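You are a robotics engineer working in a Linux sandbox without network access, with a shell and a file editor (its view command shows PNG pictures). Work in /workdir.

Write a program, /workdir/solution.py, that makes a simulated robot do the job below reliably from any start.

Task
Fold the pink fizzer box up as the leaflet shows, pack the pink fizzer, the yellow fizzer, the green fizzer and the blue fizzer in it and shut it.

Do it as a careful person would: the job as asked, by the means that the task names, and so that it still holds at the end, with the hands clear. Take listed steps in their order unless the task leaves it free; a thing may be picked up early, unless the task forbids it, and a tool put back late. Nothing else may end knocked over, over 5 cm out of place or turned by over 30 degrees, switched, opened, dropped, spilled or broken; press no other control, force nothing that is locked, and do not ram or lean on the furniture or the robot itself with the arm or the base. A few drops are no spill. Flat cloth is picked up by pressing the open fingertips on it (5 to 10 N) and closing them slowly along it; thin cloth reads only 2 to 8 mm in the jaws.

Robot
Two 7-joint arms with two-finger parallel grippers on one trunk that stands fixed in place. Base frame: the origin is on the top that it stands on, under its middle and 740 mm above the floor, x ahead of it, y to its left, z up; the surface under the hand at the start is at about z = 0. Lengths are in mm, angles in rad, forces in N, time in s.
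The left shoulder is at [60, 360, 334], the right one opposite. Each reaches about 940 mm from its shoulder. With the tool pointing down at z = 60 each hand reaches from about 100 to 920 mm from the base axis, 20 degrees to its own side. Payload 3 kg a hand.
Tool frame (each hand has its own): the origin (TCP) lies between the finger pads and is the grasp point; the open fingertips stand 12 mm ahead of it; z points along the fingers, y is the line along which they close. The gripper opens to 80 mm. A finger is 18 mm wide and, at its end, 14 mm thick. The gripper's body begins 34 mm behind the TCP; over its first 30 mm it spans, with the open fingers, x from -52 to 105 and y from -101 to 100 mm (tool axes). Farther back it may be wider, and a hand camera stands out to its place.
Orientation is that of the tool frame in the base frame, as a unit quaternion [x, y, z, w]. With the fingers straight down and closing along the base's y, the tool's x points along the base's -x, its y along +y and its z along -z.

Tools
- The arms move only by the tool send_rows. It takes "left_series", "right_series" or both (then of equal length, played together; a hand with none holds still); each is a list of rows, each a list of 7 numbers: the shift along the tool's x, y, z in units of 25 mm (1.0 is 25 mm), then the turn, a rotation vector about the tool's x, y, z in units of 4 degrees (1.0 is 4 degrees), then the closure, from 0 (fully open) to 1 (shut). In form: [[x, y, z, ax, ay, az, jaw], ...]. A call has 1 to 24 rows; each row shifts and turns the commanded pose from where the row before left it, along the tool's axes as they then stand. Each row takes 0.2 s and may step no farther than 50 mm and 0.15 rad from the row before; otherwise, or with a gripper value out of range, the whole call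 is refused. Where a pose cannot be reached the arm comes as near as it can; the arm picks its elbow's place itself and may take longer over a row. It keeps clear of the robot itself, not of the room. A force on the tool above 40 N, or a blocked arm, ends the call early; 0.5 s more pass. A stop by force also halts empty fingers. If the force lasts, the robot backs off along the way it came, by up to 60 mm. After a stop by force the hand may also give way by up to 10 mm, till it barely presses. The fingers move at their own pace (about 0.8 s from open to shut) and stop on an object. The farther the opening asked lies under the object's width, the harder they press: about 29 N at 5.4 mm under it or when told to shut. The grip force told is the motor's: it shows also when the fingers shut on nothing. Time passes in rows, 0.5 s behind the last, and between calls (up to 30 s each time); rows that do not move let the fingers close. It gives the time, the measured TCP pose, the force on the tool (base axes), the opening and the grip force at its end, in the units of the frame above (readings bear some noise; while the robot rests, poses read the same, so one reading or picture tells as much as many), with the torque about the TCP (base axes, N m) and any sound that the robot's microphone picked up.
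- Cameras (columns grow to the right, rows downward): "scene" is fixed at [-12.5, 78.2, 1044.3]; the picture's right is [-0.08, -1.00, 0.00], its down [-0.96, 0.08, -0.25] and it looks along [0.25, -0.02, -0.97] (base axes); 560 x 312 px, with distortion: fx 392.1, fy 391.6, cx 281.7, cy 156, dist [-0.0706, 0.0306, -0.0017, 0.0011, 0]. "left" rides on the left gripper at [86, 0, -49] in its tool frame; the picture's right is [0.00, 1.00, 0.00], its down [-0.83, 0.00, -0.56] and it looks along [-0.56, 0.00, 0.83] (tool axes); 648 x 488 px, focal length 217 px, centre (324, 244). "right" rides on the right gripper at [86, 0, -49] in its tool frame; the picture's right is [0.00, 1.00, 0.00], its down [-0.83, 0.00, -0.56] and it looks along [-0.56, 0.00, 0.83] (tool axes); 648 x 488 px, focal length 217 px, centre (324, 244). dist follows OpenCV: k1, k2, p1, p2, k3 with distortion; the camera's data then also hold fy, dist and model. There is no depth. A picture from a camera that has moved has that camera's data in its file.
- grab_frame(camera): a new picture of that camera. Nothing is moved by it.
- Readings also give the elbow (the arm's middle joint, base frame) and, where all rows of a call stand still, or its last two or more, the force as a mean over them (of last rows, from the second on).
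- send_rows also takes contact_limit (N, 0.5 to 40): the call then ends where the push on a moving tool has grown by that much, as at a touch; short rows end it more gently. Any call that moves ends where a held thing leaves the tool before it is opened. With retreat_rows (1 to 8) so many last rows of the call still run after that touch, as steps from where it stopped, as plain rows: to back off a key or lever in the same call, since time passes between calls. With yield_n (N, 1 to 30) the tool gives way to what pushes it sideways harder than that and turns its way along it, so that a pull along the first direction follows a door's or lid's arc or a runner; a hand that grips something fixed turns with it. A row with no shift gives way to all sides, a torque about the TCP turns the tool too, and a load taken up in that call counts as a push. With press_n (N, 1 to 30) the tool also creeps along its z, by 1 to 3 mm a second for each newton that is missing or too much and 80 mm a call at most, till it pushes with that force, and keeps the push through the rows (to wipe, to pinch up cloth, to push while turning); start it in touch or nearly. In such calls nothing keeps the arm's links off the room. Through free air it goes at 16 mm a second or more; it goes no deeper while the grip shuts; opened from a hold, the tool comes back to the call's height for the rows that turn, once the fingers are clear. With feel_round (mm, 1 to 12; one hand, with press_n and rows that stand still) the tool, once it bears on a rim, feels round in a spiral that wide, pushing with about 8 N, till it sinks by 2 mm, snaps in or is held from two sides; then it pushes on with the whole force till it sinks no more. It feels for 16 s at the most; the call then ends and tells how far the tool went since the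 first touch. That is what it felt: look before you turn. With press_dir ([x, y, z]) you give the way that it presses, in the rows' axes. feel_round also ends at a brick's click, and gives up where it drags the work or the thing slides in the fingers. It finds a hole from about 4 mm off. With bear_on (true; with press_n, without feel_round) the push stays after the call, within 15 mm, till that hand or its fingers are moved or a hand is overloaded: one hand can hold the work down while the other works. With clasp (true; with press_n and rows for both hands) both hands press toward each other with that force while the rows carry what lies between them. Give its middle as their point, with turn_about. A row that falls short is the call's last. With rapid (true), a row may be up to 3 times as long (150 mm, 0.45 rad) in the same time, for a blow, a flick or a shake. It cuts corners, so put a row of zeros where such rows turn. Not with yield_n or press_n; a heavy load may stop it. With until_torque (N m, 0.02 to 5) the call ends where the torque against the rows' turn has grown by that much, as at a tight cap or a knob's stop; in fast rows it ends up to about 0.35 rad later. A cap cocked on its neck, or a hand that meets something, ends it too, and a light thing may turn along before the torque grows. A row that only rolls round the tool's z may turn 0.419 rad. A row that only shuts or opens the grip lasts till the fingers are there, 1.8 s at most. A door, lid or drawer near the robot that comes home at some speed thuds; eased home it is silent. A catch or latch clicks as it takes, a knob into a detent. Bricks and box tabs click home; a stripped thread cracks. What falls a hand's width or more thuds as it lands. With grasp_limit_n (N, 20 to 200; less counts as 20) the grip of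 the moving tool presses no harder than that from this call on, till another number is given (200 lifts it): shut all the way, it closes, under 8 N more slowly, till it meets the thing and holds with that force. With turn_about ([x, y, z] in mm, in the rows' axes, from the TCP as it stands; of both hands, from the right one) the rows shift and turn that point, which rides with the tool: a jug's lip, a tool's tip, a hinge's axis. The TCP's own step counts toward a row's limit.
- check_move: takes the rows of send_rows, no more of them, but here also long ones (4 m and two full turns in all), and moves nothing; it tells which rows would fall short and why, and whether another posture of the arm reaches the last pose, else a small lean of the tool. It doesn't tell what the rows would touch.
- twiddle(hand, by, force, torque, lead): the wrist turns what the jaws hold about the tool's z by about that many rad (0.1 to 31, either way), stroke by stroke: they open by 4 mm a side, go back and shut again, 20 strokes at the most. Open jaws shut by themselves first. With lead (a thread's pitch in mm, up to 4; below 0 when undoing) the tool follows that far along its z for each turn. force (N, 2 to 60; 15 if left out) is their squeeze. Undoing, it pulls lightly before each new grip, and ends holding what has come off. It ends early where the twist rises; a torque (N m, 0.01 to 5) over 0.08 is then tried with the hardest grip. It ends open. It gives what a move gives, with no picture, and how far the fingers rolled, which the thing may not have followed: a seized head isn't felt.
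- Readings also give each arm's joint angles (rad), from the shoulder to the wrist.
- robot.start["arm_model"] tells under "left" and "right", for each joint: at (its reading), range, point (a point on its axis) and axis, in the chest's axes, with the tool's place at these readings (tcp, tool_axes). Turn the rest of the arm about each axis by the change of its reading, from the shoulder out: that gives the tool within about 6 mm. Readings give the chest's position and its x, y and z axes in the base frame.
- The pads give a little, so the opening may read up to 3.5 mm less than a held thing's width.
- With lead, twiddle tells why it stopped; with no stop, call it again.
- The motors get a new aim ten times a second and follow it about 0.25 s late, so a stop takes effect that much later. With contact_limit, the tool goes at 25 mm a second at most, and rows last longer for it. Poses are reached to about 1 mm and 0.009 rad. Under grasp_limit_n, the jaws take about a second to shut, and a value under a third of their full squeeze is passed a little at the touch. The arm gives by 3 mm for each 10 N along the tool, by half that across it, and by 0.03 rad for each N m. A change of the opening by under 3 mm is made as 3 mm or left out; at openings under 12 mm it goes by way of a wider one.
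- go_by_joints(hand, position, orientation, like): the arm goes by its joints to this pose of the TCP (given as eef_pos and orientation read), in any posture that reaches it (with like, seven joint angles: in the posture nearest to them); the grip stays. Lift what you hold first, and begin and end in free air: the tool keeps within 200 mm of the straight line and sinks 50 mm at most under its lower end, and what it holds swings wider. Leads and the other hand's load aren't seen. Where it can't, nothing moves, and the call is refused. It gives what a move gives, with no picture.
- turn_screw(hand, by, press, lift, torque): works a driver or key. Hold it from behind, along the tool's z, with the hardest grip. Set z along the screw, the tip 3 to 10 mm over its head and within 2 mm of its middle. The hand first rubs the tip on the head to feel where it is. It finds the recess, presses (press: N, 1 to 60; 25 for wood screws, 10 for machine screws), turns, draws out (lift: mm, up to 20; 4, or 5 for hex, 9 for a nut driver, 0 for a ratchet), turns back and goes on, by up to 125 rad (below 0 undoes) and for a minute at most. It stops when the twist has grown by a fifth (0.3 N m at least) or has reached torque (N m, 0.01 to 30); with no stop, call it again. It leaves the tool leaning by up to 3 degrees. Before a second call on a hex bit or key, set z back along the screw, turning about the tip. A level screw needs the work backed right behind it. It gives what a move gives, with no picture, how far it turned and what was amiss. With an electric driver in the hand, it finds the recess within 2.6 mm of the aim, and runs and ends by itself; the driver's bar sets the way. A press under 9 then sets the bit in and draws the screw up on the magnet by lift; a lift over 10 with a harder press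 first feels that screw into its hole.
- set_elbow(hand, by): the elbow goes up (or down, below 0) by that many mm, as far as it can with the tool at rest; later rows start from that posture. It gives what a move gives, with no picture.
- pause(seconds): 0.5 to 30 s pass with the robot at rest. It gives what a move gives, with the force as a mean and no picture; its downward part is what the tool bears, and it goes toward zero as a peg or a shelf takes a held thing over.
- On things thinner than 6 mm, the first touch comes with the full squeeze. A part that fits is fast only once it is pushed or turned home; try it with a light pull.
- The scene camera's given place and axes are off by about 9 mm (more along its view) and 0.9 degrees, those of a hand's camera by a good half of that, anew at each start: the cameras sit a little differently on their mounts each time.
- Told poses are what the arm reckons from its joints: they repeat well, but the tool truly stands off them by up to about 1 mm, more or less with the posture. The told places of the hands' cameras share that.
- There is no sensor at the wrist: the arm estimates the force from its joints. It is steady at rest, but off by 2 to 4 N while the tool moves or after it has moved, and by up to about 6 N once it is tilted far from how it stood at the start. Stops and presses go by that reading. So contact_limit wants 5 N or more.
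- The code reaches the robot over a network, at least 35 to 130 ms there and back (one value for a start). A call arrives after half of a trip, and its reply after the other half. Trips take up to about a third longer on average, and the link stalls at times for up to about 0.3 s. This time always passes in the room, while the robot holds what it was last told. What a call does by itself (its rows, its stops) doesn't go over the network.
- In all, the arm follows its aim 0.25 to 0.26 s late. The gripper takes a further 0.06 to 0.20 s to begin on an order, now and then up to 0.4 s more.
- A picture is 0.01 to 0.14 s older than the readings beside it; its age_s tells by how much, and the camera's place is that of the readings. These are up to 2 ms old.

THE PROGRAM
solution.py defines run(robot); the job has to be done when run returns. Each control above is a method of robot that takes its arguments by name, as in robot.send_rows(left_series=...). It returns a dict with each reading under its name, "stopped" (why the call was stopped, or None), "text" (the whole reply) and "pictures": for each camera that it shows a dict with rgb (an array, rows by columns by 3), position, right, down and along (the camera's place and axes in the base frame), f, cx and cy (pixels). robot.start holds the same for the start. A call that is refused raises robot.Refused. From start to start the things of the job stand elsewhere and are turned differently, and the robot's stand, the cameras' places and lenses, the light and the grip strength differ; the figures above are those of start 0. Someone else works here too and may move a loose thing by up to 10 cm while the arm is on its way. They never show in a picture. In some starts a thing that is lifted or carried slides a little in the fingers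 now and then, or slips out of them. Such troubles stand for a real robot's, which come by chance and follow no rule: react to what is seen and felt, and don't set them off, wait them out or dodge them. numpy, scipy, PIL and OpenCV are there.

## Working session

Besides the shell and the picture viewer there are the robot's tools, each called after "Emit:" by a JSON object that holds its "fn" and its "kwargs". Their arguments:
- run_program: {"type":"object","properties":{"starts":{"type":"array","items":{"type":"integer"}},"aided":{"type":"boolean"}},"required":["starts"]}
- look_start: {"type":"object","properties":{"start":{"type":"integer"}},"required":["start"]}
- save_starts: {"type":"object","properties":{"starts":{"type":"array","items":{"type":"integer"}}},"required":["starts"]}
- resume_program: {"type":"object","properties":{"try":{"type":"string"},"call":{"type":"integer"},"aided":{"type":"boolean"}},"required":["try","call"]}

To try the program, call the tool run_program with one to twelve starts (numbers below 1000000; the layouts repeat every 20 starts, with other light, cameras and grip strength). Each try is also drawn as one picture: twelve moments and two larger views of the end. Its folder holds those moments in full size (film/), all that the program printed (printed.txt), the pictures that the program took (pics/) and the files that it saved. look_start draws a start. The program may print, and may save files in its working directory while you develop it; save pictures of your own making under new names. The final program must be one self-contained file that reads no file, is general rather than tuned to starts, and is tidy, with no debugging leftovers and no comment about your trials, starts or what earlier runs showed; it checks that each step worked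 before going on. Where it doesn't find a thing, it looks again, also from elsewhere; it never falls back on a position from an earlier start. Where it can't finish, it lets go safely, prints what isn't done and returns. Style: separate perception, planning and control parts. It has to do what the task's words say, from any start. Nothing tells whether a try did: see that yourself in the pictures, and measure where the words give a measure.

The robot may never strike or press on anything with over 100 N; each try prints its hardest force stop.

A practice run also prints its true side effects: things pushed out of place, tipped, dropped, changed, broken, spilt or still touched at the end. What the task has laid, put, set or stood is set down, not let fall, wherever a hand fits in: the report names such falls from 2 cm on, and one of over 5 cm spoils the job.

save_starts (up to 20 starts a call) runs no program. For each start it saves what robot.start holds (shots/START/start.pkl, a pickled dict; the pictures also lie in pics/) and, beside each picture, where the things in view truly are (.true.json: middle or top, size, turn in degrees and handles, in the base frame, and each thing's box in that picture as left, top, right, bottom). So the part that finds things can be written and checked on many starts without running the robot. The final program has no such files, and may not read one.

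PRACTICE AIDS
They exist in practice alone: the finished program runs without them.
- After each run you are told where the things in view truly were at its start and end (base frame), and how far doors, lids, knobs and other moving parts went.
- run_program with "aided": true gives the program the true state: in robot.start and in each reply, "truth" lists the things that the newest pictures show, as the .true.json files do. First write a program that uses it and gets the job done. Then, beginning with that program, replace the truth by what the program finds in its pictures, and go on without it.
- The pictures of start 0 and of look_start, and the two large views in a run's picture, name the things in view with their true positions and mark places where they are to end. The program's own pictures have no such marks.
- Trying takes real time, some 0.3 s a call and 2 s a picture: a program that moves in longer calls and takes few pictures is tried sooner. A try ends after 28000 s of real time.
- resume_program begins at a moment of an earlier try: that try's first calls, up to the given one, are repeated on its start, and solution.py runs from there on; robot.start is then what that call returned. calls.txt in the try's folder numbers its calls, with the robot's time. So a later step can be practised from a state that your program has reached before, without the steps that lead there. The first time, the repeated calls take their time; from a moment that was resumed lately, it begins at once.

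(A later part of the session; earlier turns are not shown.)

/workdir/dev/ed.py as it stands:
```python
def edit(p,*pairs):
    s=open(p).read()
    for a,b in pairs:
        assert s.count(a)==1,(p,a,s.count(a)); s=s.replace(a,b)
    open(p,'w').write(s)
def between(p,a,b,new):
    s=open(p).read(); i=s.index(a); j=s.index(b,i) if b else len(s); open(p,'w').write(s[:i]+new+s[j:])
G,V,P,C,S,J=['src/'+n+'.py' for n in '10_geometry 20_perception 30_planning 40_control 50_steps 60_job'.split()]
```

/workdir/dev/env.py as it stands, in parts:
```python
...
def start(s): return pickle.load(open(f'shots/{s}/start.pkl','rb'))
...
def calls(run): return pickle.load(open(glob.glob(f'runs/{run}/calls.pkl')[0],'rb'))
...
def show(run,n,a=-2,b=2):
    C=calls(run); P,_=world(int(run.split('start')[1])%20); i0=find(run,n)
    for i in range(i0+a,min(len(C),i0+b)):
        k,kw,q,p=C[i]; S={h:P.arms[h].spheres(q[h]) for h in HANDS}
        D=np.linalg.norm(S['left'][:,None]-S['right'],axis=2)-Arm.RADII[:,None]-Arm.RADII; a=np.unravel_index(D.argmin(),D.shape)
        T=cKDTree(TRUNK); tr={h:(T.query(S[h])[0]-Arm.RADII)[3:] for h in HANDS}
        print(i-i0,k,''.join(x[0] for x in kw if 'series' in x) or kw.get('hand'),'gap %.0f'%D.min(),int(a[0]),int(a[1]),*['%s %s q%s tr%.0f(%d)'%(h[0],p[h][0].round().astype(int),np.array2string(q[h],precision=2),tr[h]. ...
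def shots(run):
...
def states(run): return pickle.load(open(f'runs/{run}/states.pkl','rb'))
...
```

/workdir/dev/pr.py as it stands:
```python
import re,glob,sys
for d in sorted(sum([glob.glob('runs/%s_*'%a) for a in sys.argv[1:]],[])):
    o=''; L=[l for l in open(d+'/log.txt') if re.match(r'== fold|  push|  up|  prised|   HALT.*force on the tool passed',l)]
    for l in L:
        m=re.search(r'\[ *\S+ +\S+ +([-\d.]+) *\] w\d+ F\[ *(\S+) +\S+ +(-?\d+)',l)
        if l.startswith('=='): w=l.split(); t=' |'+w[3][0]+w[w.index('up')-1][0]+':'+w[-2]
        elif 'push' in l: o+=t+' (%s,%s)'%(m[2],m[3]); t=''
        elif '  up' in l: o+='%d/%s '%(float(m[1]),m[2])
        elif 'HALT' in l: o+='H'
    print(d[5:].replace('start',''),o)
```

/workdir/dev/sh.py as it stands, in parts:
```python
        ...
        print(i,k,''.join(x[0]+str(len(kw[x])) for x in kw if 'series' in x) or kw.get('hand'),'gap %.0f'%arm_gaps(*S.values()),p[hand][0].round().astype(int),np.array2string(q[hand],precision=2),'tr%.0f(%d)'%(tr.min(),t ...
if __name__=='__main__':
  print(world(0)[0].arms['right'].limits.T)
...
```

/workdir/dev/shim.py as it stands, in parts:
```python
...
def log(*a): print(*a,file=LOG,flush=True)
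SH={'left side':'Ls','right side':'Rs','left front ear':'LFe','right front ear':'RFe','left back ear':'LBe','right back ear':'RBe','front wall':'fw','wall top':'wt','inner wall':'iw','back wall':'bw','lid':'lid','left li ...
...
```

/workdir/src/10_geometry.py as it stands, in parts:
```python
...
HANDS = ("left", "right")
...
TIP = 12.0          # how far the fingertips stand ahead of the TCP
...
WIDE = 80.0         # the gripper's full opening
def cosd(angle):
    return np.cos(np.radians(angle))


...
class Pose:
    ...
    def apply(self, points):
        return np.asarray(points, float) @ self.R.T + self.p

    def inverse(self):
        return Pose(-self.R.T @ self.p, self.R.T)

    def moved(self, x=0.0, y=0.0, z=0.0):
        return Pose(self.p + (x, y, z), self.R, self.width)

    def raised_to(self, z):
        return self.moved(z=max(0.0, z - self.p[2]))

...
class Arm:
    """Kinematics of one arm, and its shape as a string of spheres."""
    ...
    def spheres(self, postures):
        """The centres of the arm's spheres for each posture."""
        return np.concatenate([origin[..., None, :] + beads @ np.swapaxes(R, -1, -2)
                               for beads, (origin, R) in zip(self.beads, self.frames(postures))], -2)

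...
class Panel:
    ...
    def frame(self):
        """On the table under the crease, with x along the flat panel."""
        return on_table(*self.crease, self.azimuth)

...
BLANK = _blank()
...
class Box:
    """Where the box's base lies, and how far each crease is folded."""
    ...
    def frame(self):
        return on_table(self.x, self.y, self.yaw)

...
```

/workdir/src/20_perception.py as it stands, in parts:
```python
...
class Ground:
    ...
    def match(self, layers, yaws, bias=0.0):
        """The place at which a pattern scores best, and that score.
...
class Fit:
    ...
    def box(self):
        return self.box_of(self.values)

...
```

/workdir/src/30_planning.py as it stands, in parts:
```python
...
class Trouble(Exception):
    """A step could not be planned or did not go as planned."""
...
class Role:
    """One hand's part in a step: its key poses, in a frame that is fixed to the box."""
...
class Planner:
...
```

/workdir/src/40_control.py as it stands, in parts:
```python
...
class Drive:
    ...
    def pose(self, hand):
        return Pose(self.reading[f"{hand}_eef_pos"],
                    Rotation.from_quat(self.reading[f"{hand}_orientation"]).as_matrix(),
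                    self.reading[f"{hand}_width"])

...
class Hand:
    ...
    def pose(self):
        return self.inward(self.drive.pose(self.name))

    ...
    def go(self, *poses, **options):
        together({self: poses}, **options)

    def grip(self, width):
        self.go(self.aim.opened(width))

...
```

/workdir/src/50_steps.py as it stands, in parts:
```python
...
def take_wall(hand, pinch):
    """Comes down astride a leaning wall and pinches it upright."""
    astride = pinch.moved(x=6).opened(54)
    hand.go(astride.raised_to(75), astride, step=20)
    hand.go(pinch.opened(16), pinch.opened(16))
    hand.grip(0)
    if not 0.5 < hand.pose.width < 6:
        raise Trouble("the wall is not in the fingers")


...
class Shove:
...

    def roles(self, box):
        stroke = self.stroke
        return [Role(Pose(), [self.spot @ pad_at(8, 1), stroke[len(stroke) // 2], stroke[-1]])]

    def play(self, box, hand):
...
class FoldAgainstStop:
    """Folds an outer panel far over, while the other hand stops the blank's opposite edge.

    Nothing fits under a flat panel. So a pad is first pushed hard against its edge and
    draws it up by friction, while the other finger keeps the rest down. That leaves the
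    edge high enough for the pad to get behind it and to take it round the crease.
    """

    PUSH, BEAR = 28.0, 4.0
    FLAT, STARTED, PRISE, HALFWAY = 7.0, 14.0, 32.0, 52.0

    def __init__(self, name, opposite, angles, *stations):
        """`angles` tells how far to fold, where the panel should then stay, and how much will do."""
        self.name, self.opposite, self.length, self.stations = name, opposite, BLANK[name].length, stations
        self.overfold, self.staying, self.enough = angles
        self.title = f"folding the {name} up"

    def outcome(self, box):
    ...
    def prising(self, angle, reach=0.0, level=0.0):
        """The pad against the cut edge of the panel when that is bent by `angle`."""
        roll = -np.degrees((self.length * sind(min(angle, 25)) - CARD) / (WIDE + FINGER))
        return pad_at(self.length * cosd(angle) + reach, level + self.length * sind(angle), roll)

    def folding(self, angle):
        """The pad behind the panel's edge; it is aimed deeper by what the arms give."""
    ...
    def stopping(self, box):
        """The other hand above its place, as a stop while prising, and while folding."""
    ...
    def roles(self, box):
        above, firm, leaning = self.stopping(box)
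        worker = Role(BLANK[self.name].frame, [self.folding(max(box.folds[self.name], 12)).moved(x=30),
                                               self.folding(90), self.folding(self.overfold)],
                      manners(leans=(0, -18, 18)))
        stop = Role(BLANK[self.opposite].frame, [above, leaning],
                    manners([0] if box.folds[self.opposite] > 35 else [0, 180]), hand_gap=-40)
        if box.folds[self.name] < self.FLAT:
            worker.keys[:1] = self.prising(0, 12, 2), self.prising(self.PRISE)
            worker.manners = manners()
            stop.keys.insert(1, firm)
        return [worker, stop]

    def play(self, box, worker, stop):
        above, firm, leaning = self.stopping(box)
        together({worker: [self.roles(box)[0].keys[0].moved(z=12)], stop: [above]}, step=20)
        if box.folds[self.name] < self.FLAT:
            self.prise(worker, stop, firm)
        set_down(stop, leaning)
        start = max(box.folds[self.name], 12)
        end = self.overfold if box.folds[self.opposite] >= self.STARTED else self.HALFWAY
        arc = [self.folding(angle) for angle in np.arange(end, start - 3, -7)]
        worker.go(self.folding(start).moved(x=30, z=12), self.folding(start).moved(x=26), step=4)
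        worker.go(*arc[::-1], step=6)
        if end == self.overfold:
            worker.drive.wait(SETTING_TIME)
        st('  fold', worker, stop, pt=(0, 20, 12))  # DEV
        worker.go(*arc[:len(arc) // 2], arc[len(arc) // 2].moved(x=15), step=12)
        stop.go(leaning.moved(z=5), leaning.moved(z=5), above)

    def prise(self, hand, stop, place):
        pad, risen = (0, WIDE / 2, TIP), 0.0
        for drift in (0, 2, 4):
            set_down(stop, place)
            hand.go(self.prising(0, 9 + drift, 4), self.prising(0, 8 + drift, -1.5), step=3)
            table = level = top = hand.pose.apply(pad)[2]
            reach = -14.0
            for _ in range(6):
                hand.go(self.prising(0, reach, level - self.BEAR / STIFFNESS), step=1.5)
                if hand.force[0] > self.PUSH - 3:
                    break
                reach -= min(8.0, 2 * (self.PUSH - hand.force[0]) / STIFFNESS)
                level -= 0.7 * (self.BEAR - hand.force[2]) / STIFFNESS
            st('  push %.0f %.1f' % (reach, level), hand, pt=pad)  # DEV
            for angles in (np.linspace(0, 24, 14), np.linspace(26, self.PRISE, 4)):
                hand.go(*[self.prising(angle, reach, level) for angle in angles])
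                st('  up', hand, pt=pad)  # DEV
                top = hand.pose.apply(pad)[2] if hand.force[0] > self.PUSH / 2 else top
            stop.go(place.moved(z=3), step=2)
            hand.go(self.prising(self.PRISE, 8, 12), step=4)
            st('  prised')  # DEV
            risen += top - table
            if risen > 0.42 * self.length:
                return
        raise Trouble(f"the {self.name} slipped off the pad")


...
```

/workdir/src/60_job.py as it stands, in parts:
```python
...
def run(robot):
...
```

```bash
cd /workdir; cat > dev/t.py <<'E'
import re,glob
R={}
for f in sorted(glob.glob('runs/10[4-8]_*/log.txt')):
    for l in open(f):
        if l.startswith('== '): k='side' if 'side' in l else 'wing' if 'wing' in l else 'flap'
        m=re.match(r'  push (\S+) (\S+) .\[ *(\S+)',l)
        if m: R.setdefault(k,[]).append((round(float(m[3])-{'side':43.5,'wing':35.5,'flap':36}[k]),float(m[2])))
for k,v in R.items(): print(k,*['%d/%.0f'%a for a in sorted(v)])
E
python3 dev/t.py; python3 dev/pr.py 108 | cut -c1-220
```

```text
side -49/2 -43/6 -42/4 -42/4 -42/4 -42/5 -42/5 -41/4 -40/5 -30/2 -29/-1 -28/9 -28/10 -27/2 -27/3 -26/-1 -26/-0 -26/-0 -26/1 -26/1 -26/1 -26/2 -26/2 -26/3 -25/0 -25/0 -25/1 -25/2 -25/2 -25/3 -25/4 -25/4 -25/7 -24/-0 -24/1 -24/2 -24/10 -23/-1 -23/1 -23/1 -23/1 -23/2 -22/1 -22/2 -22/7 -21/5 -20/-1 -20/1 -20/4 -20/9 -18/0 -18/2 -17/-0 -17/1 -17/1 -17/1 -17/1 -17/2 -17/2 -16/-1 -16/-1 -16/-0 -16/0 -16/0 -16/0 -16/0 -16/1 -16/1 -16/1 -16/1 -16/2 -15/-1 -15/1 -15/1 -15/1 -14/-0 -14/3 -13/0 -13/2
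wing -29/1 -29/2 -29/7 -28/2 -28/7 -27/-1 -27/0 -27/0 -27/1 -27/2 -27/3 -26/-0 -26/0 -26/1 -26/1 -26/2 -26/2 -26/3 -25/-0 -25/1 -25/2 -25/2 -25/2 -25/2 -25/7 -25/8 -25/8 -24/1 -24/2 -24/2 -24/2 -24/3 -24/4 -23/-1 -23/2 -22/0 -22/1 -22/2 -20/2 -19/-1 -19/-0 -19/1 -19/1 -18/4 -17/-1 -17/-0 -17/-0 -17/0 -17/1 -16/-1 -16/-1 -16/-0 -16/-0 -16/0 -16/0 -16/1 -16/2 -16/3 -15/-1 -15/0 -15/0 -15/1 -15/2 -15/2 -15/3 -14/1
flap -16/1 -15/1 -14/1 -14/1 -13/1 -13/1 -13/1 -13/1 -12/1 -12/1 -12/1 -12/1 -12/1 -12/2 -12/2 -11/1
108_60  |ls:la (26,7)17/23 17/23  (27,4)22/20 23/20  |rs:rc (27,4)21/18 26/15 H |lw:rc (26,1)19/21 23/18  |rw:lc (25,4)12/21 14/22  (26,5)12/22 12/22  |lf:ra (29,2)17/25 22/20 
108_61  |rs:rc (25,4)20/20 27/19  |ls:lc (26,7)16/22 17/22  (27,6)17/22 18/22  |rw:lc (26,6)14/23 14/23  (27,5)17/19 17/19  |lw:ra (27,5)18/22 23/18 H |lf:rc (29,5)18/25 23/20 
108_65  |ls:rc (25,2)20/22 21/2  |ls:rc (26,6)20/10 25/8  (15,6)17/32 21/38  |rs:lc (29,9)H |rs:lc (27,7)H |rs:lc (31,6)H |rs:lc (26,7)H |rs:lc (27,7)H |rs:lc (30,8)H |rs:lc (29,8)14/34 14/34  (28,7)14/35 15/36 
108_68  |ls:rc (26,2)21/21 27/19  |rs:lc (25,4)15/25 16/25  (26,6)16/20 17/20  |rw:lc (25,6)14/23 14/23  (25,4)15/19 17/16  |lw:ra (28,4)18/21 23/18  |lf:ra (27,5)18/23 23/17 H
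108_69  |ls:rc (27,2)20/22 27/19  |rs:lc (26,6)17/21 17/21  (26,6)19/20 19/20  |rw:lc (27,5)17/21 18/22  |lw:rc (26,4)17/22 23/19  |lf:ra (29,5)17/23 23/20 
108_70  |ls:rc (26,3)21/22 27/20  |rs:lc (26,6)13/24 16/0  (26,4)16/20 16/20  |lw:rc (27,1)19/20 21/20  |rw:lc (26,5)11/23 11/22  (25,5)13/20  |lf:rc (29,5)18/24 22/20 
108_72  |ls:rc (26,1)22/19 28/18  |rs:lc (26,5)17/25 18/24  (25,4)20/20 20/20  |rw:lc (27,5)16/25 24/21  |lw:rc (27,3)17/24 22/20  |lf:rc (28,3)17/23 22/21 
108_75  |ls:rc (27,4)20/24 26/21  |rs:lc (27,7)11/23  |rs:la (25,3)15/23 15/23  (29,6)16/23 17/23  |rw:la (27,6)13/24 13/24  (25,5)15/21 15/20  |lw:ra (27,6)17/20 23/16  |lf:rc (31,4)18/25 24/20 
108_76  |ls:ra (27,5)21/22 27/20  |rs:lc (25,5)16/21 19/21  |lw:rc (28,6)17/20 23/18  |rw:lc (27,5)12/22 12/21  (25,5)13/21 14/21  |lf:rc (29,4)17/23 23/19 
108_77  |rs:lc (27,8)21/24 27/19  |ls:rc (25,7)20/20 25/19  |rw:lc (27,6)17/24 18/24  |lw:rc (25,3)19/18 15/13  |lf:ra (28,4)17/21 23/21 
108_78 
108_79  |ls:ra (26,5)20/23 26/20  |rs:lc (27,5)21/23 23/8  |lw:rc (28,3)18/23 22/21  |rw:lc (26,6)12/18  |rw:la (27,6)13/23 19/21  |lf:rc (28,5)17/23 23/20 
```

```bash
cd /workdir; cat > dev/t.py <<'E'
exec(open('dev/ed.py').read())
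edit(S,('''    def roles(self, box):
        above, firm, leaning = self.stopping(box)
        worker = Role(BLANK[self.name].frame, [self.folding(max(box.folds[self.name], 12)).moved(x=30),
''','''    def drift(self, box):
        """How far a half-raised opposite panel pushes the blank away from the stop."""
        fold = box.folds[self.opposite]
        return 1.2 * max(0, BLANK[self.opposite].length * cosd(fold) - 7) * (fold > 35)

    def roles(self, box):
        above, firm, leaning = self.stopping(box)
        drift = self.drift(box)
        worker = Role(BLANK[self.name].frame, [self.folding(max(box.folds[self.name], 12)).moved(x=30 + drift),
'''),('self.prising(0, 12, 2), self.prising(self.PRISE)','self.prising(0, 12 + drift, 2), self.prising(self.PRISE)'),
('self.prise(worker, stop, firm)','self.prise(worker, stop, firm, self.drift(box))'),
('''        worker.go(self.folding(start).moved(x=30, z=12), self.folding(start).moved(x=26), step=4)
''','''        behind = self.folding(start).moved(x=26 + self.drift(box))
        worker.go(behind.moved(x=4, z=12), behind, step=4)
'''),('''    def prise(self, hand, stop, place):
        pad, risen = (0, WIDE / 2, TIP), 0.0
        for drift in (0, 2, 4):
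''','''    def prise(self, hand, stop, place, least_drift):
        pad, risen = (0, WIDE / 2, TIP), 0.0
        for drift in least_drift + np.array([0, 2, 4]):
'''),('''            for angles in (np.linspace(0, 24, 14)''','''            if hand.pose.apply(pad)[0] < self.length - 35:
                raise Trouble(f"the pad slid over the {self.name}")
            for angles in (np.linspace(0, 24, 14)'''),('7.0, 14.0, 32.0, 52.0','7.0, 12.0, 32.0, 52.0'))
E
python3 dev/t.py; for s in 60 61 68; do grep -B3 -A2 -E "HALT.*(passed|block)" runs/108_start$s/log.txt | cut -c1-175; done
```

```text
== turning the right back ear in  la rc+
   gap 79 l m0.48 room 77 r m0.25 room inf
   stayed [-0.5 -0.4 -0.1] 0.98
   HALT n=198 stopped in row 6 (right hand): the force on the tool passed its limit at 40 N (the readings are from [0 0 0] [ 0 -1  0]
   TROUBLE stopped in row 6 (right hand): the force on the tool passed 
seen n=205 0.99 (307,-138,32) | err [-1.3  0.4  0.1]
== dragging the box to where the arms have room [-30.  60.  20.] lc ra
   gap 99 l m0.36 room 71 r m0.39 room inf
   stayed [ 0.2 -0.2  0.1] 0.96
   HALT n=482 stopped in row 4 (left hand): the force on the tool passed its limit at 40 N (the readings are from  [0 0 2] [-1 -1 -1]
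   TROUBLE stopped in row 4 (left hand): the force on the tool passed i
seen n=489 0.98 (323,7,175) | err [-0.   0.9  0.6]
   stayed [-0.2  0.2  0.3] 0.95
  held l[-10.3 -98.4  49.6] w80 F[-3 -2 15] box=319,-74,2/-171/0
  over r[-22.9   0.3  83.7] w80 F[ 0 -1  5] l[-10.3 -98.4  49.6] w80 F[-3 -2 15] bw=91 lid=47
   HALT n=556 stopped in row 2 (left hand): the force on the tool passed its limit at 40 N (the readings are from  [ 1 -3  2] [0 0 4]
   TROUBLE stopped in row 2 (left hand): the force on the tool passed i
seen n=563 0.87 (312,-50,197) bw=60 lid=6 fl=71 Rw=95 | err [-1.  -0.5 -0.2] iw-6 bw+12 lid-16 fl+7 Rw+5
```

```bash
cd /workdir; cat > dev/at.py <<'E'
from env import *
def at(run,n,back=1):
    C=calls(run); i=[c[-1] for c in C].index(n); ST=states(run); b=Box(*ST[max(k for k in ST if k<n)]['box']); F=b.frame.inverse(); P=Planner(start(int(run.split('start')[1])%20))
    print(run,b.place,{SH[k]:round(v) for k,v in b.folds.items() if abs(v)>3})
    for k,kw,q,p,f,m in C[i-back:i+1]:
        S={h:P.arms[h].spheres(q[h]) for h in HANDS}; D=np.linalg.norm(S['left'][:,None]-S['right'],axis=2)-Arm.RADII[:,None]-Arm.RADII
        print(' ',m,[(x[0],len(v)) for x,v in kw.items() if 'series' in x],'gap %.0f'%D.min(),[int(a) for a in np.unravel_index(D.argmin(),D.shape)],*['%s%s x%s z%s F%s'%(h[0],F.apply(p[h][0]).round(),F.R@p[h][1][:,0],F.R@p[h][1][:,2],(F.R@f[h]).round()) for h in HANDS])
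if __name__=='__main__':
    for a in sys.argv[1:]: r,n=a.split(':'); at(r,int(n))
E
python3 dev/at.py 108_start60:198 108_start61:482 108_start68:556; grep -h "passed its limit" runs/108_start6[018]/printed.txt | cut -c1-420
```

```text
108_start60 [ 308.  -138.8  392.2] {'Rs': 80, 'RFe': 85, 'Ls': 86, 'LBe': 90}
  197 [('r', 3)] gap 85 [26, 39] l[114. 107.  90.] x[1.  0.1 0. ] z[ 0.  0. -1.] F[0. 0. 0.] r[ -21. -113.   30.] x[-1.  -0.   0.3] z[-0.3 -0.  -1. ] F[ 0.  0. -2.]
  198 [('r', 6)] gap 89 [26, 39] l[113. 107.  90.] x[1.  0.1 0. ] z[ 0.  0. -1.] F[0. 0. 0.] r[ -21. -112.   18.] x[-1.  -0.   0.3] z[-0.3 -0.  -1. ] F[-0. -1. -0.]
108_start61 [327.6   7.8 535.3] {'fw': 89, 'wt': 93, 'iw': 94, 'Rs': 92, 'RFe': 90, 'RBe': 90, 'Rw': 88, 'Ls': 90, 'LFe': 90, 'LBe': 90, 'Lw': 88}
  480 [('l', 7)] gap 99 [21, 18] l[82. 25. 90.] x[ 0. -1.  0.] z[ 0. -0. -1.] F[-0. -1.  1.] r[-90. 218. 262.] x[-0.1  1.   0.3] z[-0.   0.3 -1. ] F[1. 2. 0.]
  482 [('l', 4)] gap 121 [21, 18] l[86. 26. 56.] x[-0. -1.  0.] z[ 0. -0. -1.] F[-0. -0.  2.] r[-90. 218. 262.] x[-0.1  1.   0.3] z[-0.   0.3 -1. ] F[ 1.  1. -1.]
108_start68 [318.6 -75.  188.9] {'fw': 88, 'wt': 94, 'iw': 86, 'bw': 43, 'fl': 61, 'Rs': 93, 'RFe': 90, 'RBe': 93, 'Rw': 92, 'Ls': 90, 'LFe': 90, 'LBe': 93, 'Lw': 91}
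  554 [('r', 3)] gap 48 [18, 18] l[-99. -70.  60.] x[ 0.  -0.8 -0.5] z[ 0.   0.5 -0.8] F[-2.  3. 15.] r[-52.  57.  94.] x[1. 0. 0.] z[ 0.  -0.5 -0.9] F[ 1. -0.  5.]
  556 [('l', 9)] gap 49 [18, 18] l[-99. -70.  60.] x[ 0.  -0.8 -0.5] z[ 0.   0.5 -0.8] F[-1.  3.  2.] r[-52.  57.  94.] x[1. 0. 0.] z[ 0.  -0.5 -0.9] F[1. 0. 4.]
While turning the right back ear in: stopped in row 6 (right hand): the force on the tool passed its limit at 40 N (the readings are from after the stop); the commanded pose is now the measured one
While dragging the box to where the arms have room: stopped in row 4 (left hand): the force on the tool passed its limit at 40 N (the readings are from after the stop); the commanded pose is now the measured one
While shutting the lid: stopped in row 2 (left hand): the force on the tool passed its limit at 40 N (the readings are from after the stop); the commanded pose is now the measured one
```

```bash
cd /workdir; cat > dev/t.py <<'E'
exec(open('dev/ed.py').read())
edit(S,('''    hand.go(astride.raised_to(75), astride, step=20)
''','''    hand.grip(astride.width)
    hand.go(astride.raised_to(75), astride, step=20)
'''))
E
python3 dev/t.py; cd dev; time python3 dry.py "range(20)" 5 2>&1 | tail -22 | cut -c1-200; cd ..; sh dev/mk f1
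```

```text
 0  18s n13 sssRs sLs Rs RFe LBe dRBe dLFe dfw Ro dRw dLw Rw dfl dbw dPa Pa Pa Pa dSh 
 1  22s n15 ssRs sLs dRs RFe LBe dRBe dLFe dfw Ro dddRw dLw Rw dfl dbw dPa Pa Pa Pa dSh 
 2  20s n12 sssLs Rs dLs RFe LBe ddRBe LFe fw dRo dRw dLw Rw dfl dbw dPa Pa Pa Pa Sh 
 3  16s n11 ssLs Rs Ls dRFe LBe dRBe LFe fw ddRo dRw dLw Rw dfl dbw dPa Pa Pa Pa Sh 
 4  21s n15 ssLs Rs ddLs RFe LBe dLFe RBe fw ddRo dRw dLw Rw dfl ddbw ddPa Pa Pa Pa dSh 
 5  33s n13 ssssLs Rs Ls dRFe RBe LBe dLFe dfw Ro dRw dLw Rw dfl dbw dPa Pa Pa Pa dSh 
 6  21s n12 sssssLs Rs Ls RFe RBe LFe LBe fw dRo dRw dLw Rw dfl dbw dPa Pa Pa Pa dSh 
 7  18s n10 sLs Rs dLs RFe LBe dRBe dLFe fw dRo dLw Rw Lw dfl dbw dPa Pa Pa Pa dSh 
 8  19s n10 ssLs Rs dLs RFe LBe dRBe LFe fw dRo dLw Rw Lw dfl dbw dPa Pa Pa Pa dSh 
 9  18s n10 sssLs Rs Ls RFe RBe LFe LBe fw dRo dLw Rw Lw ddfl dbw dPa Pa Pa Pa dSh 
10  18s n11 sssLs Rs dLs RFe LBe dRBe dLFe fw dRo dLw Rw Lw dfl dbw dPa Pa Pa Pa Sh 
11  15s n7 sLs Rs Ls RFe RBe LFe LBe dfw dRo dLw Rw Lw dfl dbw dPa Pa Pa Pa Sh 
12  17s n8 sssLs Rs Ls RFe RBe LFe LBe fw Ro dLw Rw Lw dfl dbw dPa Pa Pa Pa dSh 
13  14s n8 sLs Rs Ls RFe LBe dRBe dLFe fw dRo dLw Rw Lw dfl dbw dPa Pa Pa Pa Sh 
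14  21s n12 sssLs sRs Ls RFe LBe dRBe LFe fw dRo dRw dLw Rw dfl dbw dPa Pa Pa Pa dSh 
16  16s n10 sLs Rs dLs LBe dRFe dRBe LFe dfw Ro dLw dRw Lw dfl dbw dPa Pa Pa Pa Sh 
17  72s n21 sssssssssLs ssRs Ls RFe LBe ddRBe dLFe dfw Ro dRw dLw Rw dfl dbw dPa Pa Pa Pa dSh 
18  22s n14 sssssRs ssLs Rs RFe LBe dRBe LFe fw dRo dRw Lw Rw dfl dbw dPa Pa Pa Pa dSh 
19  13s n9 sssLs Rs Ls RFe LBe dRBe LFe fw dRo dLw Rw Lw dfl dbw Pa Pa Pa Pa dSh 
15 164s n23 ssssssssssLs Rs dLs RFe dLBe LFe dRBe fw dRo dLw dRw ddLw dfl bw dPa! dPa dPa! dPa Sh 
real	5m3.339s
user	9m8.051s
sys	0m0.803s
```

Emit:
{"fn": "run_program", "kwargs": {"starts": [82,83,84,85,86,87,89,91,93,94,95,98], "aided": true}}

```text
start 82: the program ran to its end; ended at 1272 s after 655 calls; force stops 0; side effects: none; picture: runs/109_start82/film.png
truly, at the start (base frame, mm): pink fizzer box middle [314.0, -41.0, 2.0], turned -126.0 degrees; pink fizzer middle [286.0, 306.0, 13.0], turned 44.0 degrees; pink fizzer box inside top [315.0, -42.0, 3.0], turned -126.0 degrees; yellow fizzer middle [340.0, 359.0, 13.0], turned 44.0 degrees; green fizzer middle [233.0, 361.0, 13.0], turned 44.0 degrees; blue fizzer middle [288.0, 414.0, 13.0], turned 44.0 degrees; fizzer box leaflet middle [592.0, 205.0, 133.0], turned -92.0 degrees; pink fizzer box left back ear middle [451.0, -14.0, 2.0], turned to 0.0 degrees (shut 90.0, open 0.0); pink fizzer box left side middle [375.0, 42.0, 2.0], turned to 0.0 degrees (shut 90.0, open 0.0); pink fizzer box left lid wing middle [521.0, -77.0, 2.0], turned to 0.0 degrees (shut 90.0, open 0.0); pink fizzer box back wall middle [391.0, -97.0, 2.0], turned to -0.0 degrees (shut 90.0, open 0.0); pink fizzer box left front ear middle [296.0, 100.0, 2.0], turned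 to -0.0 degrees (shut 90.0, open 0.0); pink fizzer box lid middle [464.0, -151.0, 2.0], turned to 0.0 degrees (shut 90.0, open 0.0); pink fizzer box front wall middle [236.0, 16.0, 2.0], turned to -0.0 degrees (shut 90.0, open 0.0); pink fizzer box wall top middle [216.0, 30.0, 2.0], turned to -0.0 degrees (shut 90.0, open 0.0); pink fizzer box lid flap middle [534.0, -202.0, 2.0], turned to 0.0 degrees (shut 90.0, open 0.0)
truly, at the end (base frame, mm): pink fizzer box inside top [335.0, -77.0, 3.0], turned -167.0 degrees; pink fizzer box back wall middle [352.0, -147.0, 23.0], turned to 89.5 degrees (shut 90.0, open 0.0); pink fizzer box wall top middle [319.0, -6.0, 45.0], turned to 89.0 degrees (shut 90.0, open 0.0); pink fizzer box lid middle [336.0, -80.0, 41.0], turned to 93.0 degrees (shut 90.0, open 0.0); pink fizzer box front wall middle [318.0, -2.0, 23.0], turned to 89.3 degrees (shut 90.0, open 0.0); pink fizzer box inner wall middle [320.0, -9.0, 23.0], turned to 90.1 degrees (shut 90.0, open 0.0); pink fizzer box left lid wing middle [411.0, -61.0, 25.0], turned to 88.3 degrees (shut 90.0, open 0.0); pink fizzer box left side middle [415.0, -56.0, 23.0], turned to 89.6 degrees (shut 90.0, open 0.0); pink fizzer box right lid wing middle [261.0, -95.0, 25.0], turned to 90.2 degrees (shut 90.0, open 0.0); fizzer box leaflet middle [592.0, 205.0, 133.0], turned -92.0 degrees; pink fizzer box right side middle [255.0, -93.0, 23.0], turned to 89.4 degrees (shut 90.0, open 0.0); fizzer tray middle [282.0, 354.0, 6.0], turned 44.0 degrees; purple t-shirt middle [626.0, -372.0, 30.0], its own corners (two of the hem, then the upper outer ends) [[594.0, -383.0, 9.0], [620.0, -390.0, 1.0], [684.0, -458.0, 1.0], [599.0, -272.0, 2.0]], the middle of its top edge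 [670.0, -355.0, 2.0], 21% lying open
truly, parts that move: pink fizzer box left back ear turns from 90 (shut) to 0 (open) degrees: 0 at the start, -9.1 to 152.4 on the way, 90.1 at the end; pink fizzer box left side turns from 90 (shut) to 0 (open) degrees: 0 at the start, 0 to 140.4 on the way, 89.6 at the end; pink fizzer box left lid wing turns from 90 (shut) to 0 (open) degrees: 0 at the start, -0.1 to 148.9 on the way, 88.3 at the end; pink fizzer box back wall turns from 90 (shut) to 0 (open) degrees: -0 at the start, -1 to 90.6 on the way, 89.5 at the end; pink fizzer box left front ear turns from 90 (shut) to 0 (open) degrees: -0 at the start, -8.8 to 143.8 on the way, 89.5 at the end; pink fizzer box lid turns from 90 (shut) to 0 (open) degrees: 0 at the start, -0.1 to 93 on the way, 93 at the end; pink fizzer box front wall turns from 90 (shut) to 0 (open) degrees: -0 at the start, -0 to 90.8 on the way, 89.3 at the end; pink fizzer box wall top turns from 90 (shut) to 0 (open) degrees: -0 at the start, -0.1 to 98.3 on the way, 89 at the end
While packing the pink fizzer: the fingers did not get down beside the pink fizzer
The box is folded, packed and shut.

start 83: the program ran to its end; ended at 1153 s after 580 calls; force stops 0; side effects: none; picture: runs/109_start83/film.png
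truly, at the start (base frame, mm): pink fizzer box middle [323.0, -66.0, 2.0], turned -164.0 degrees; pink fizzer middle [316.0, 192.0, 13.0], turned 63.0 degrees; pink fizzer box inside top [323.0, -68.0, 3.0], turned -164.0 degrees; yellow fizzer middle [350.0, 259.0, 13.0], turned 63.0 degrees; green fizzer middle [248.0, 226.0, 13.0], turned 63.0 degrees; blue fizzer middle [283.0, 294.0, 13.0], turned 63.0 degrees; fizzer box leaflet middle [591.0, 219.0, 133.0], turned -86.0 degrees; pink fizzer box left front ear middle [394.0, 56.0, 2.0], turned to -0.0 degrees (shut 90.0, open 0.0); pink fizzer box left side middle [422.0, -38.0, 2.0], turned to 0.0 degrees (shut 90.0, open 0.0); pink fizzer box left back ear middle [448.0, -129.0, 2.0], turned to 0.0 degrees (shut 90.0, open 0.0); fizzer tray middle [299.0, 243.0, 6.0], turned 63.0 degrees; pink fizzer box front wall middle [296.0, 25.0, 2.0], turned to -0.0 degrees (shut 90.0, open 0.0); pink fizzer box wall top middle [289.0, 49.0, 2.0], turned to -0.0 degrees (shut 90.0, open 0.0); pink fizzer box inner wall middle [282.0, 73.0, 2.0], turned to 0.0 degrees (shut 90.0, open 0.0); pink fizzer box left lid wing middle [465.0, -222.0, 2.0], turned to 0.0 degrees (shut 90.0, open 0.0); pink fizzer box back wall middle [349.0, -158.0, 2.0], turned to -0.0 degrees (shut 90.0, open 0.0)
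truly, at the end (base frame, mm): pink fizzer box inside top [332.0, -69.0, 3.0], turned -170.0 degrees; pink fizzer box wall top middle [319.0, 2.0, 45.0], turned to 88.0 degrees (shut 90.0, open 0.0); pink fizzer box back wall middle [345.0, -141.0, 23.0], turned to 89.6 degrees (shut 90.0, open 0.0); pink fizzer box front wall middle [319.0, 5.0, 23.0], turned to 89.3 degrees (shut 90.0, open 0.0); pink fizzer box lid middle [333.0, -73.0, 41.0], turned to 93.0 degrees (shut 90.0, open 0.0); pink fizzer box inner wall middle [320.0, -2.0, 24.0], turned to 91.1 degrees (shut 90.0, open 0.0); pink fizzer box left lid wing middle [409.0, -57.0, 25.0], turned to 87.5 degrees (shut 90.0, open 0.0); pink fizzer box left side middle [412.0, -53.0, 23.0], turned to 89.7 degrees (shut 90.0, open 0.0); fizzer tray middle [296.0, 258.0, 6.0], turned 63.0 degrees; pink fizzer box right lid wing middle [257.0, -85.0, 25.0], turned to 89.7 degrees (shut 90.0, open 0.0); fizzer box leaflet middle [591.0, 219.0, 133.0], turned -86.0 degrees; pink fizzer box right side middle [252.0, -82.0, 23.0], turned to 89.4 degrees (shut 90.0, open 0.0); purple t-shirt middle [626.0, -372.0, 31.0], its own corners (two of the hem, then the upper outer ends) [[594.0, -383.0, 9.0], [620.0, -390.0, 1.0], [684.0, -458.0, 1.0], [599.0, -272.0, 2.0]], the middle of its top edge [670.0, -355.0, 2.0], 21% lying open
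truly, parts that move: pink fizzer box left front ear turns from 90 (shut) to 0 (open) degrees: -0 at the start, -5.5 to 144.1 on the way, 89.5 at the end; pink fizzer box left side turns from 90 (shut) to 0 (open) degrees: 0 at the start, 0 to 138.4 on the way, 89.7 at the end; pink fizzer box left back ear turns from 90 (shut) to 0 (open) degrees: 0 at the start, -5.7 to 150.6 on the way, 89.5 at the end; pink fizzer box front wall turns from 90 (shut) to 0 (open) degrees: -0 at the start, -0.1 to 91.4 on the way, 89.3 at the end; pink fizzer box wall top turns from 90 (shut) to 0 (open) degrees: -0 at the start, -0 to 97.5 on the way, 88 at the end; pink fizzer box inner wall turns from 90 (shut) to 0 (open) degrees: 0 at the start, 0 to 112.7 on the way, 91.1 at the end; pink fizzer box left lid wing turns from 90 (shut) to 0 (open) degrees: 0 at the start, 0 to 146.2 on the way, 87.5 at the end; pink fizzer box back wall turns from 90 (shut) to 0 (open) degrees: -0 at the start, -1.7 to 90.6 on the way, 89.6 at the end
While folding the right lid wing up: left hand out of reach, approached as far as the arm can: row 1 (row 1: the arm would meet the other arm; short by 8.0 mm and 0.035 rad)
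While packing the yellow fizzer: the yellow fizzer is not in the fingers
The box is folded, packed and shut.

start 84: the simulator could not run this start; take another

start 85: the program ran to its end; ended at 1504 s after 770 calls; force stops 0; side effects: none; picture: runs/109_start85/film.png
truly, at the start (base frame, mm): pink fizzer box middle [275.0, -85.0, 2.0], turned -117.0 degrees; pink fizzer middle [184.0, 283.0, 13.0], turned -51.0 degrees; pink fizzer box inside top [277.0, -86.0, 3.0], turned -117.0 degrees; yellow fizzer middle [233.0, 225.0, 13.0], turned -51.0 degrees; green fizzer middle [243.0, 332.0, 13.0], turned -51.0 degrees; blue fizzer middle [291.0, 273.0, 13.0], turned -51.0 degrees; pink fizzer box left lid wing middle [486.0, -87.0, 2.0], turned to 0.0 degrees (shut 90.0, open 0.0); pink fizzer box left back ear middle [407.0, -36.0, 2.0], turned to 0.0 degrees (shut 90.0, open 0.0); fizzer box leaflet middle [570.0, 179.0, 133.0], turned -92.0 degrees; pink fizzer box left side middle [322.0, 7.0, 2.0], turned to 0.0 degrees (shut 90.0, open 0.0); pink fizzer box lid middle [441.0, -169.0, 2.0], turned to 0.0 degrees (shut 90.0, open 0.0); pink fizzer box back wall middle [361.0, -128.0, 2.0], turned to -0.0 degrees (shut 90.0, open 0.0); pink fizzer box lid flap middle [518.0, -208.0, 2.0], turned to 0.0 degrees (shut 90.0, open 0.0); pink fizzer box left front ear middle [235.0, 51.0, 2.0], turned to -0.0 degrees (shut 90.0, open 0.0); pink fizzer box right lid wing middle [401.0, -253.0, 2.0], turned to 0.0 degrees (shut 90.0, open 0.0); fizzer tray middle [238.0, 278.0, 6.0], turned -51.0 degrees
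truly, at the end (base frame, mm): pink fizzer box middle [319.0, -117.0, 2.0], turned 176.0 degrees; pink fizzer middle [289.0, -140.0, 12.0], turned -8.0 degrees; pink fizzer box inside top [319.0, -118.0, 3.0], turned 176.0 degrees; yellow fizzer middle [233.0, 225.0, 13.0], turned -51.0 degrees; green fizzer middle [243.0, 332.0, 13.0], turned -51.0 degrees; blue fizzer middle [291.0, 273.0, 13.0], turned -51.0 degrees; pink fizzer box left lid wing middle [382.0, -301.0, 40.0], turned to 94.9 degrees (shut 90.0, open 0.0); pink fizzer box left back ear middle [371.0, -191.0, 24.0], turned to 88.8 degrees (shut 90.0, open 0.0); pink fizzer box left side middle [400.0, -122.0, 23.0], turned to 89.4 degrees (shut 90.0, open 0.0); pink fizzer box lid flap middle [302.0, -367.0, 63.0], turned to 61.2 degrees (shut 90.0, open 0.0); pink fizzer box lid middle [307.0, -299.0, 24.0], turned to 19.3 degrees (shut 90.0, open 0.0); pink fizzer box back wall middle [312.0, -212.0, 2.0], turned to -0.8 degrees (shut 90.0, open 0.0); pink fizzer box wall top middle [323.0, -45.0, 45.0], turned to 87.6 degrees (shut 90.0, open 0.0); pink fizzer box right back ear middle [257.0, -184.0, 24.0], turned to 89.0 degrees (shut 90.0, open 0.0); fizzer box leaflet middle [570.0, 179.0, 133.0], turned -92.0 degrees; pink fizzer box right lid wing middle [231.0, -291.0, 40.0], turned to 93.9 degrees (shut 90.0, open 0.0)
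truly, parts that move: pink fizzer box left lid wing turns from 90 (shut) to 0 (open) degrees: 0 at the start, 0 to 159.3 on the way, 94.9 at the end; pink fizzer box left back ear turns from 90 (shut) to 0 (open) degrees: 0 at the start, -9 to 151.2 on the way, 88.8 at the end; pink fizzer box left side turns from 90 (shut) to 0 (open) degrees: 0 at the start, -0.1 to 140.4 on the way, 89.4 at the end; pink fizzer box lid turns from 90 (shut) to 0 (open) degrees: 0 at the start, -0.1 to 98.5 on the way, 19.3 at the end; pink fizzer box back wall turns from 90 (shut) to 0 (open) degrees: -0 at the start, -2.6 to 14.1 on the way, -0.8 at the end; pink fizzer box lid flap turns from 90 (shut) to 0 (open) degrees: 0 at the start, 0 to 104.8 on the way, 61.2 at the end; pink fizzer box left front ear turns from 90 (shut) to 0 (open) degrees: -0 at the start, -8.7 to 143.7 on the way, 89.5 at the end; pink fizzer box right lid wing turns from 90 (shut) to 0 (open) degrees: 0 at the start, 0 to 157.1 on the way, 93.9 at the end
While folding the right lid wing up: left hand out of reach, approached as far as the arm can: row 1 (row 1: the arm would meet the other arm; short by 9.0 mm and 0.052 rad)
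Stopped, because raising the back wall did not work. Not done: the fizzers are not all packed; the lid is not shut.

start 86: the program ran to its end; ended at 1156 s after 585 calls; force stops 0; side effects: pink fizzer was let fall 4 cm into its place; picture: runs/109_start86/film.png
truly, at the start (base frame, mm): pink fizzer box middle [234.0, -74.0, 2.0], turned 157.0 degrees; pink fizzer middle [323.0, 290.0, 13.0], turned 141.0 degrees; pink fizzer box inside top [233.0, -76.0, 3.0], turned 157.0 degrees; yellow fizzer middle [264.0, 338.0, 13.0], turned 141.0 degrees; green fizzer middle [275.0, 231.0, 13.0], turned 141.0 degrees; blue fizzer middle [216.0, 278.0, 13.0], turned 141.0 degrees; fizzer box leaflet middle [547.0, 188.0, 133.0], turned -81.0 degrees; pink fizzer box left front ear middle [366.0, -24.0, 2.0], turned to -0.0 degrees (shut 90.0, open 0.0); pink fizzer box inner wall middle [290.0, 60.0, 2.0], turned to 0.0 degrees (shut 90.0, open 0.0); pink fizzer box wall top middle [280.0, 37.0, 2.0], turned to -0.0 degrees (shut 90.0, open 0.0); pink fizzer box front wall middle [271.0, 14.0, 2.0], turned to -0.0 degrees (shut 90.0, open 0.0); pink fizzer box left side middle [329.0, -114.0, 2.0], turned to 0.0 degrees (shut 90.0, open 0.0); fizzer tray middle [269.0, 284.0, 6.0], turned 141.0 degrees; pink fizzer box right front ear middle [176.0, 56.0, 2.0], turned to -0.0 degrees (shut 90.0, open 0.0); pink fizzer box left back ear middle [292.0, -202.0, 2.0], turned to 0.0 degrees (shut 90.0, open 0.0); pink fizzer box right side middle [138.0, -34.0, 2.0], turned to 0.0 degrees (shut 90.0, open 0.0)
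truly, at the end (base frame, mm): pink fizzer box middle [315.0, -70.0, 2.0], turned -170.0 degrees; pink fizzer middle [325.0, 288.0, 13.0], turned 138.0 degrees; pink fizzer box inside top [315.0, -71.0, 3.0], turned -170.0 degrees; yellow fizzer middle [256.0, 335.0, 13.0], turned 141.0 degrees; green fizzer middle [267.0, 229.0, 13.0], turned 141.0 degrees; blue fizzer middle [209.0, 277.0, 13.0], turned 141.0 degrees; pink fizzer box lid flap middle [347.0, -258.0, 150.0], turned to 61.8 degrees (shut 90.0, open 0.0); pink fizzer box left lid wing middle [414.0, -197.0, 94.0], turned to 91.9 degrees (shut 90.0, open 0.0); pink fizzer box lid middle [340.0, -220.0, 82.0], turned to 8.5 degrees (shut 90.0, open 0.0); pink fizzer box right lid wing middle [262.0, -222.0, 94.0], turned to 86.3 degrees (shut 90.0, open 0.0); pink fizzer box left back ear middle [383.0, -131.0, 23.0], turned to 87.3 degrees (shut 90.0, open 0.0); pink fizzer box wall top middle [303.0, 0.0, 45.0], turned to 87.0 degrees (shut 90.0, open 0.0); pink fizzer box back wall middle [330.0, -159.0, 16.0], turned to 40.5 degrees (shut 90.0, open 0.0); fizzer box leaflet middle [547.0, 188.0, 133.0], turned -81.0 degrees; pink fizzer box front wall middle [302.0, 4.0, 23.0], turned to 89.3 degrees (shut 90.0, open 0.0); pink fizzer box inner wall middle [304.0, -3.0, 24.0], turned to 92.0 degrees (shut 90.0, open 0.0)
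truly, parts that move: pink fizzer box left front ear turns from 90 (shut) to 0 (open) degrees: -0 at the start, -9.1 to 142.6 on the way, 89.5 at the end; pink fizzer box inner wall turns from 90 (shut) to 0 (open) degrees: 0 at the start, 0 to 110.9 on the way, 92 at the end; pink fizzer box wall top turns from 90 (shut) to 0 (open) degrees: -0 at the start, -0.1 to 98 on the way, 87 at the end; pink fizzer box front wall turns from 90 (shut) to 0 (open) degrees: -0 at the start, -0 to 90.7 on the way, 89.3 at the end; pink fizzer box left side turns from 90 (shut) to 0 (open) degrees: 0 at the start, 0 to 140.5 on the way, 89.7 at the end; pink fizzer box right front ear turns from 90 (shut) to 0 (open) degrees: -0 at the start, -2.7 to 146.8 on the way, 89.5 at the end; pink fizzer box left back ear turns from 90 (shut) to 0 (open) degrees: 0 at the start, -9.4 to 147.2 on the way, 87.3 at the end; pink fizzer box right side turns from 90 (shut) to 0 (open) degrees: 0 at the start, 0 to 136.5 on the way, 89.6 at the end
While packing the pink fizzer: stopped in row 5 (right hand): the held thing left the tool; the commanded pose is now the measured one
Stopped, because no hand gets at the pink fizzer. Not done: the fizzers are not all packed; the lid is not shut.

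start 87: the program ran to its end; ended at 1215 s after 620 calls; force stops 0; side effects: none; picture: runs/109_start87/film.png
truly, at the start (base frame, mm): pink fizzer box middle [337.0, -164.0, 2.0], turned 172.0 degrees; pink fizzer middle [327.0, 349.0, 13.0], turned -83.0 degrees; pink fizzer box inside top [336.0, -165.0, 3.0], turned 172.0 degrees; yellow fizzer middle [336.0, 273.0, 13.0], turned -83.0 degrees; green fizzer middle [402.0, 358.0, 13.0], turned -83.0 degrees; blue fizzer middle [411.0, 282.0, 13.0], turned -83.0 degrees; pink fizzer box left front ear middle [452.0, -81.0, 2.0], turned to -0.0 degrees (shut 90.0, open 0.0); fizzer box leaflet middle [572.0, 154.0, 133.0], turned -90.0 degrees; pink fizzer box left side middle [439.0, -178.0, 2.0], turned to 0.0 degrees (shut 90.0, open 0.0); pink fizzer box left back ear middle [426.0, -272.0, 2.0], turned to 0.0 degrees (shut 90.0, open 0.0); fizzer tray middle [369.0, 315.0, 6.0], turned -83.0 degrees; pink fizzer box front wall middle [350.0, -69.0, 2.0], turned to -0.0 degrees (shut 90.0, open 0.0); pink fizzer box wall top middle [353.0, -44.0, 2.0], turned to -0.0 degrees (shut 90.0, open 0.0); pink fizzer box inner wall middle [356.0, -20.0, 2.0], turned to 0.0 degrees (shut 90.0, open 0.0); purple t-shirt middle [576.0, -422.0, 31.0], its own corners (two of the hem, then the upper outer ends) [[544.0, -433.0, 9.0], [570.0, -440.0, 1.0], [634.0, -508.0, 1.0], [549.0, -322.0, 2.0]], the middle of its top edge [620.0, -405.0, 2.0], 21% lying open; pink fizzer box back wall middle [324.0, -259.0, 2.0], turned to -0.0 degrees (shut 90.0, open 0.0)
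truly, at the end (base frame, mm): pink fizzer box inside top [307.0, -94.0, 3.0], turned -162.0 degrees; pink fizzer box back wall middle [329.0, -164.0, 23.0], turned to 87.0 degrees (shut 90.0, open 0.0); pink fizzer box lid middle [308.0, -100.0, 45.0], turned to 92.5 degrees (shut 90.0, open 0.0); pink fizzer box wall top middle [284.0, -25.0, 45.0], turned to 87.1 degrees (shut 90.0, open 0.0); pink fizzer box left lid wing middle [381.0, -73.0, 29.0], turned to 88.4 degrees (shut 90.0, open 0.0); fizzer box leaflet middle [572.0, 154.0, 133.0], turned -90.0 degrees; pink fizzer box left side middle [384.0, -68.0, 23.0], turned to 89.6 degrees (shut 90.0, open 0.0); pink fizzer box front wall middle [283.0, -22.0, 23.0], turned to 89.3 degrees (shut 90.0, open 0.0); pink fizzer box lid flap middle [287.0, -33.0, 29.0], turned to 86.8 degrees (shut 90.0, open 0.0); pink fizzer box inner wall middle [285.0, -29.0, 24.0], turned to 92.0 degrees (shut 90.0, open 0.0); pink fizzer box right side middle [228.0, -118.0, 23.0], turned to 89.5 degrees (shut 90.0, open 0.0); fizzer tray middle [371.0, 305.0, 6.0], turned -83.0 degrees; purple t-shirt middle [575.0, -420.0, 30.0], its own corners (two of the hem, then the upper outer ends) [[544.0, -433.0, 8.0], [570.0, -440.0, 1.0], [634.0, -508.0, 1.0], [549.0, -322.0, 2.0]], the middle of its top edge [620.0, -405.0, 2.0], 22% lying open
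truly, parts that move: pink fizzer box left front ear turns from 90 (shut) to 0 (open) degrees: -0 at the start, -5.4 to 142.9 on the way, 89.5 at the end; pink fizzer box left side turns from 90 (shut) to 0 (open) degrees: 0 at the start, 0 to 138.3 on the way, 89.6 at the end; pink fizzer box left back ear turns from 90 (shut) to 0 (open) degrees: 0 at the start, -5.6 to 149.2 on the way, 89.3 at the end; pink fizzer box front wall turns from 90 (shut) to 0 (open) degrees: -0 at the start, -0.1 to 91.5 on the way, 89.3 at the end; pink fizzer box wall top turns from 90 (shut) to 0 (open) degrees: -0 at the start, -0 to 96.5 on the way, 87.1 at the end; pink fizzer box inner wall turns from 90 (shut) to 0 (open) degrees: 0 at the start, 0 to 102.9 on the way, 92 at the end; pink fizzer box back wall turns from 90 (shut) to 0 (open) degrees: -0 at the start, -1.4 to 90.6 on the way, 87 at the end; pink fizzer box left lid wing turns from 90 (shut) to 0 (open) degrees: 0 at the start, 0 to 149.1 on the way, 88.4 at the end
The box is folded, packed and shut.

start 89: the program ran to its end; ended at 1326 s after 697 calls; force stops 0; side effects: none; picture: runs/109_start89/film.png
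truly, at the start (base frame, mm): pink fizzer box middle [286.0, -79.0, 2.0], turned 140.0 degrees; pink fizzer middle [256.0, 281.0, 13.0], turned -2.0 degrees; pink fizzer box inside top [285.0, -80.0, 3.0], turned 140.0 degrees; yellow fizzer middle [332.0, 278.0, 13.0], turned -2.0 degrees; green fizzer middle [259.0, 357.0, 13.0], turned -2.0 degrees; blue fizzer middle [335.0, 354.0, 13.0], turned -2.0 degrees; fizzer box leaflet middle [534.0, 269.0, 133.0], turned -84.0 degrees; pink fizzer box left front ear middle [428.0, -70.0, 2.0], turned to -0.0 degrees (shut 90.0, open 0.0); pink fizzer box inner wall middle [380.0, 33.0, 2.0], turned to 0.0 degrees (shut 90.0, open 0.0); pink fizzer box wall top middle [364.0, 14.0, 2.0], turned to -0.0 degrees (shut 90.0, open 0.0); pink fizzer box front wall middle [348.0, -5.0, 2.0], turned to -0.0 degrees (shut 90.0, open 0.0); fizzer tray middle [296.0, 318.0, 6.0], turned -2.0 degrees; pink fizzer box left side middle [365.0, -145.0, 2.0], turned to 0.0 degrees (shut 90.0, open 0.0); pink fizzer box right front ear middle [271.0, 63.0, 2.0], turned to -0.0 degrees (shut 90.0, open 0.0)
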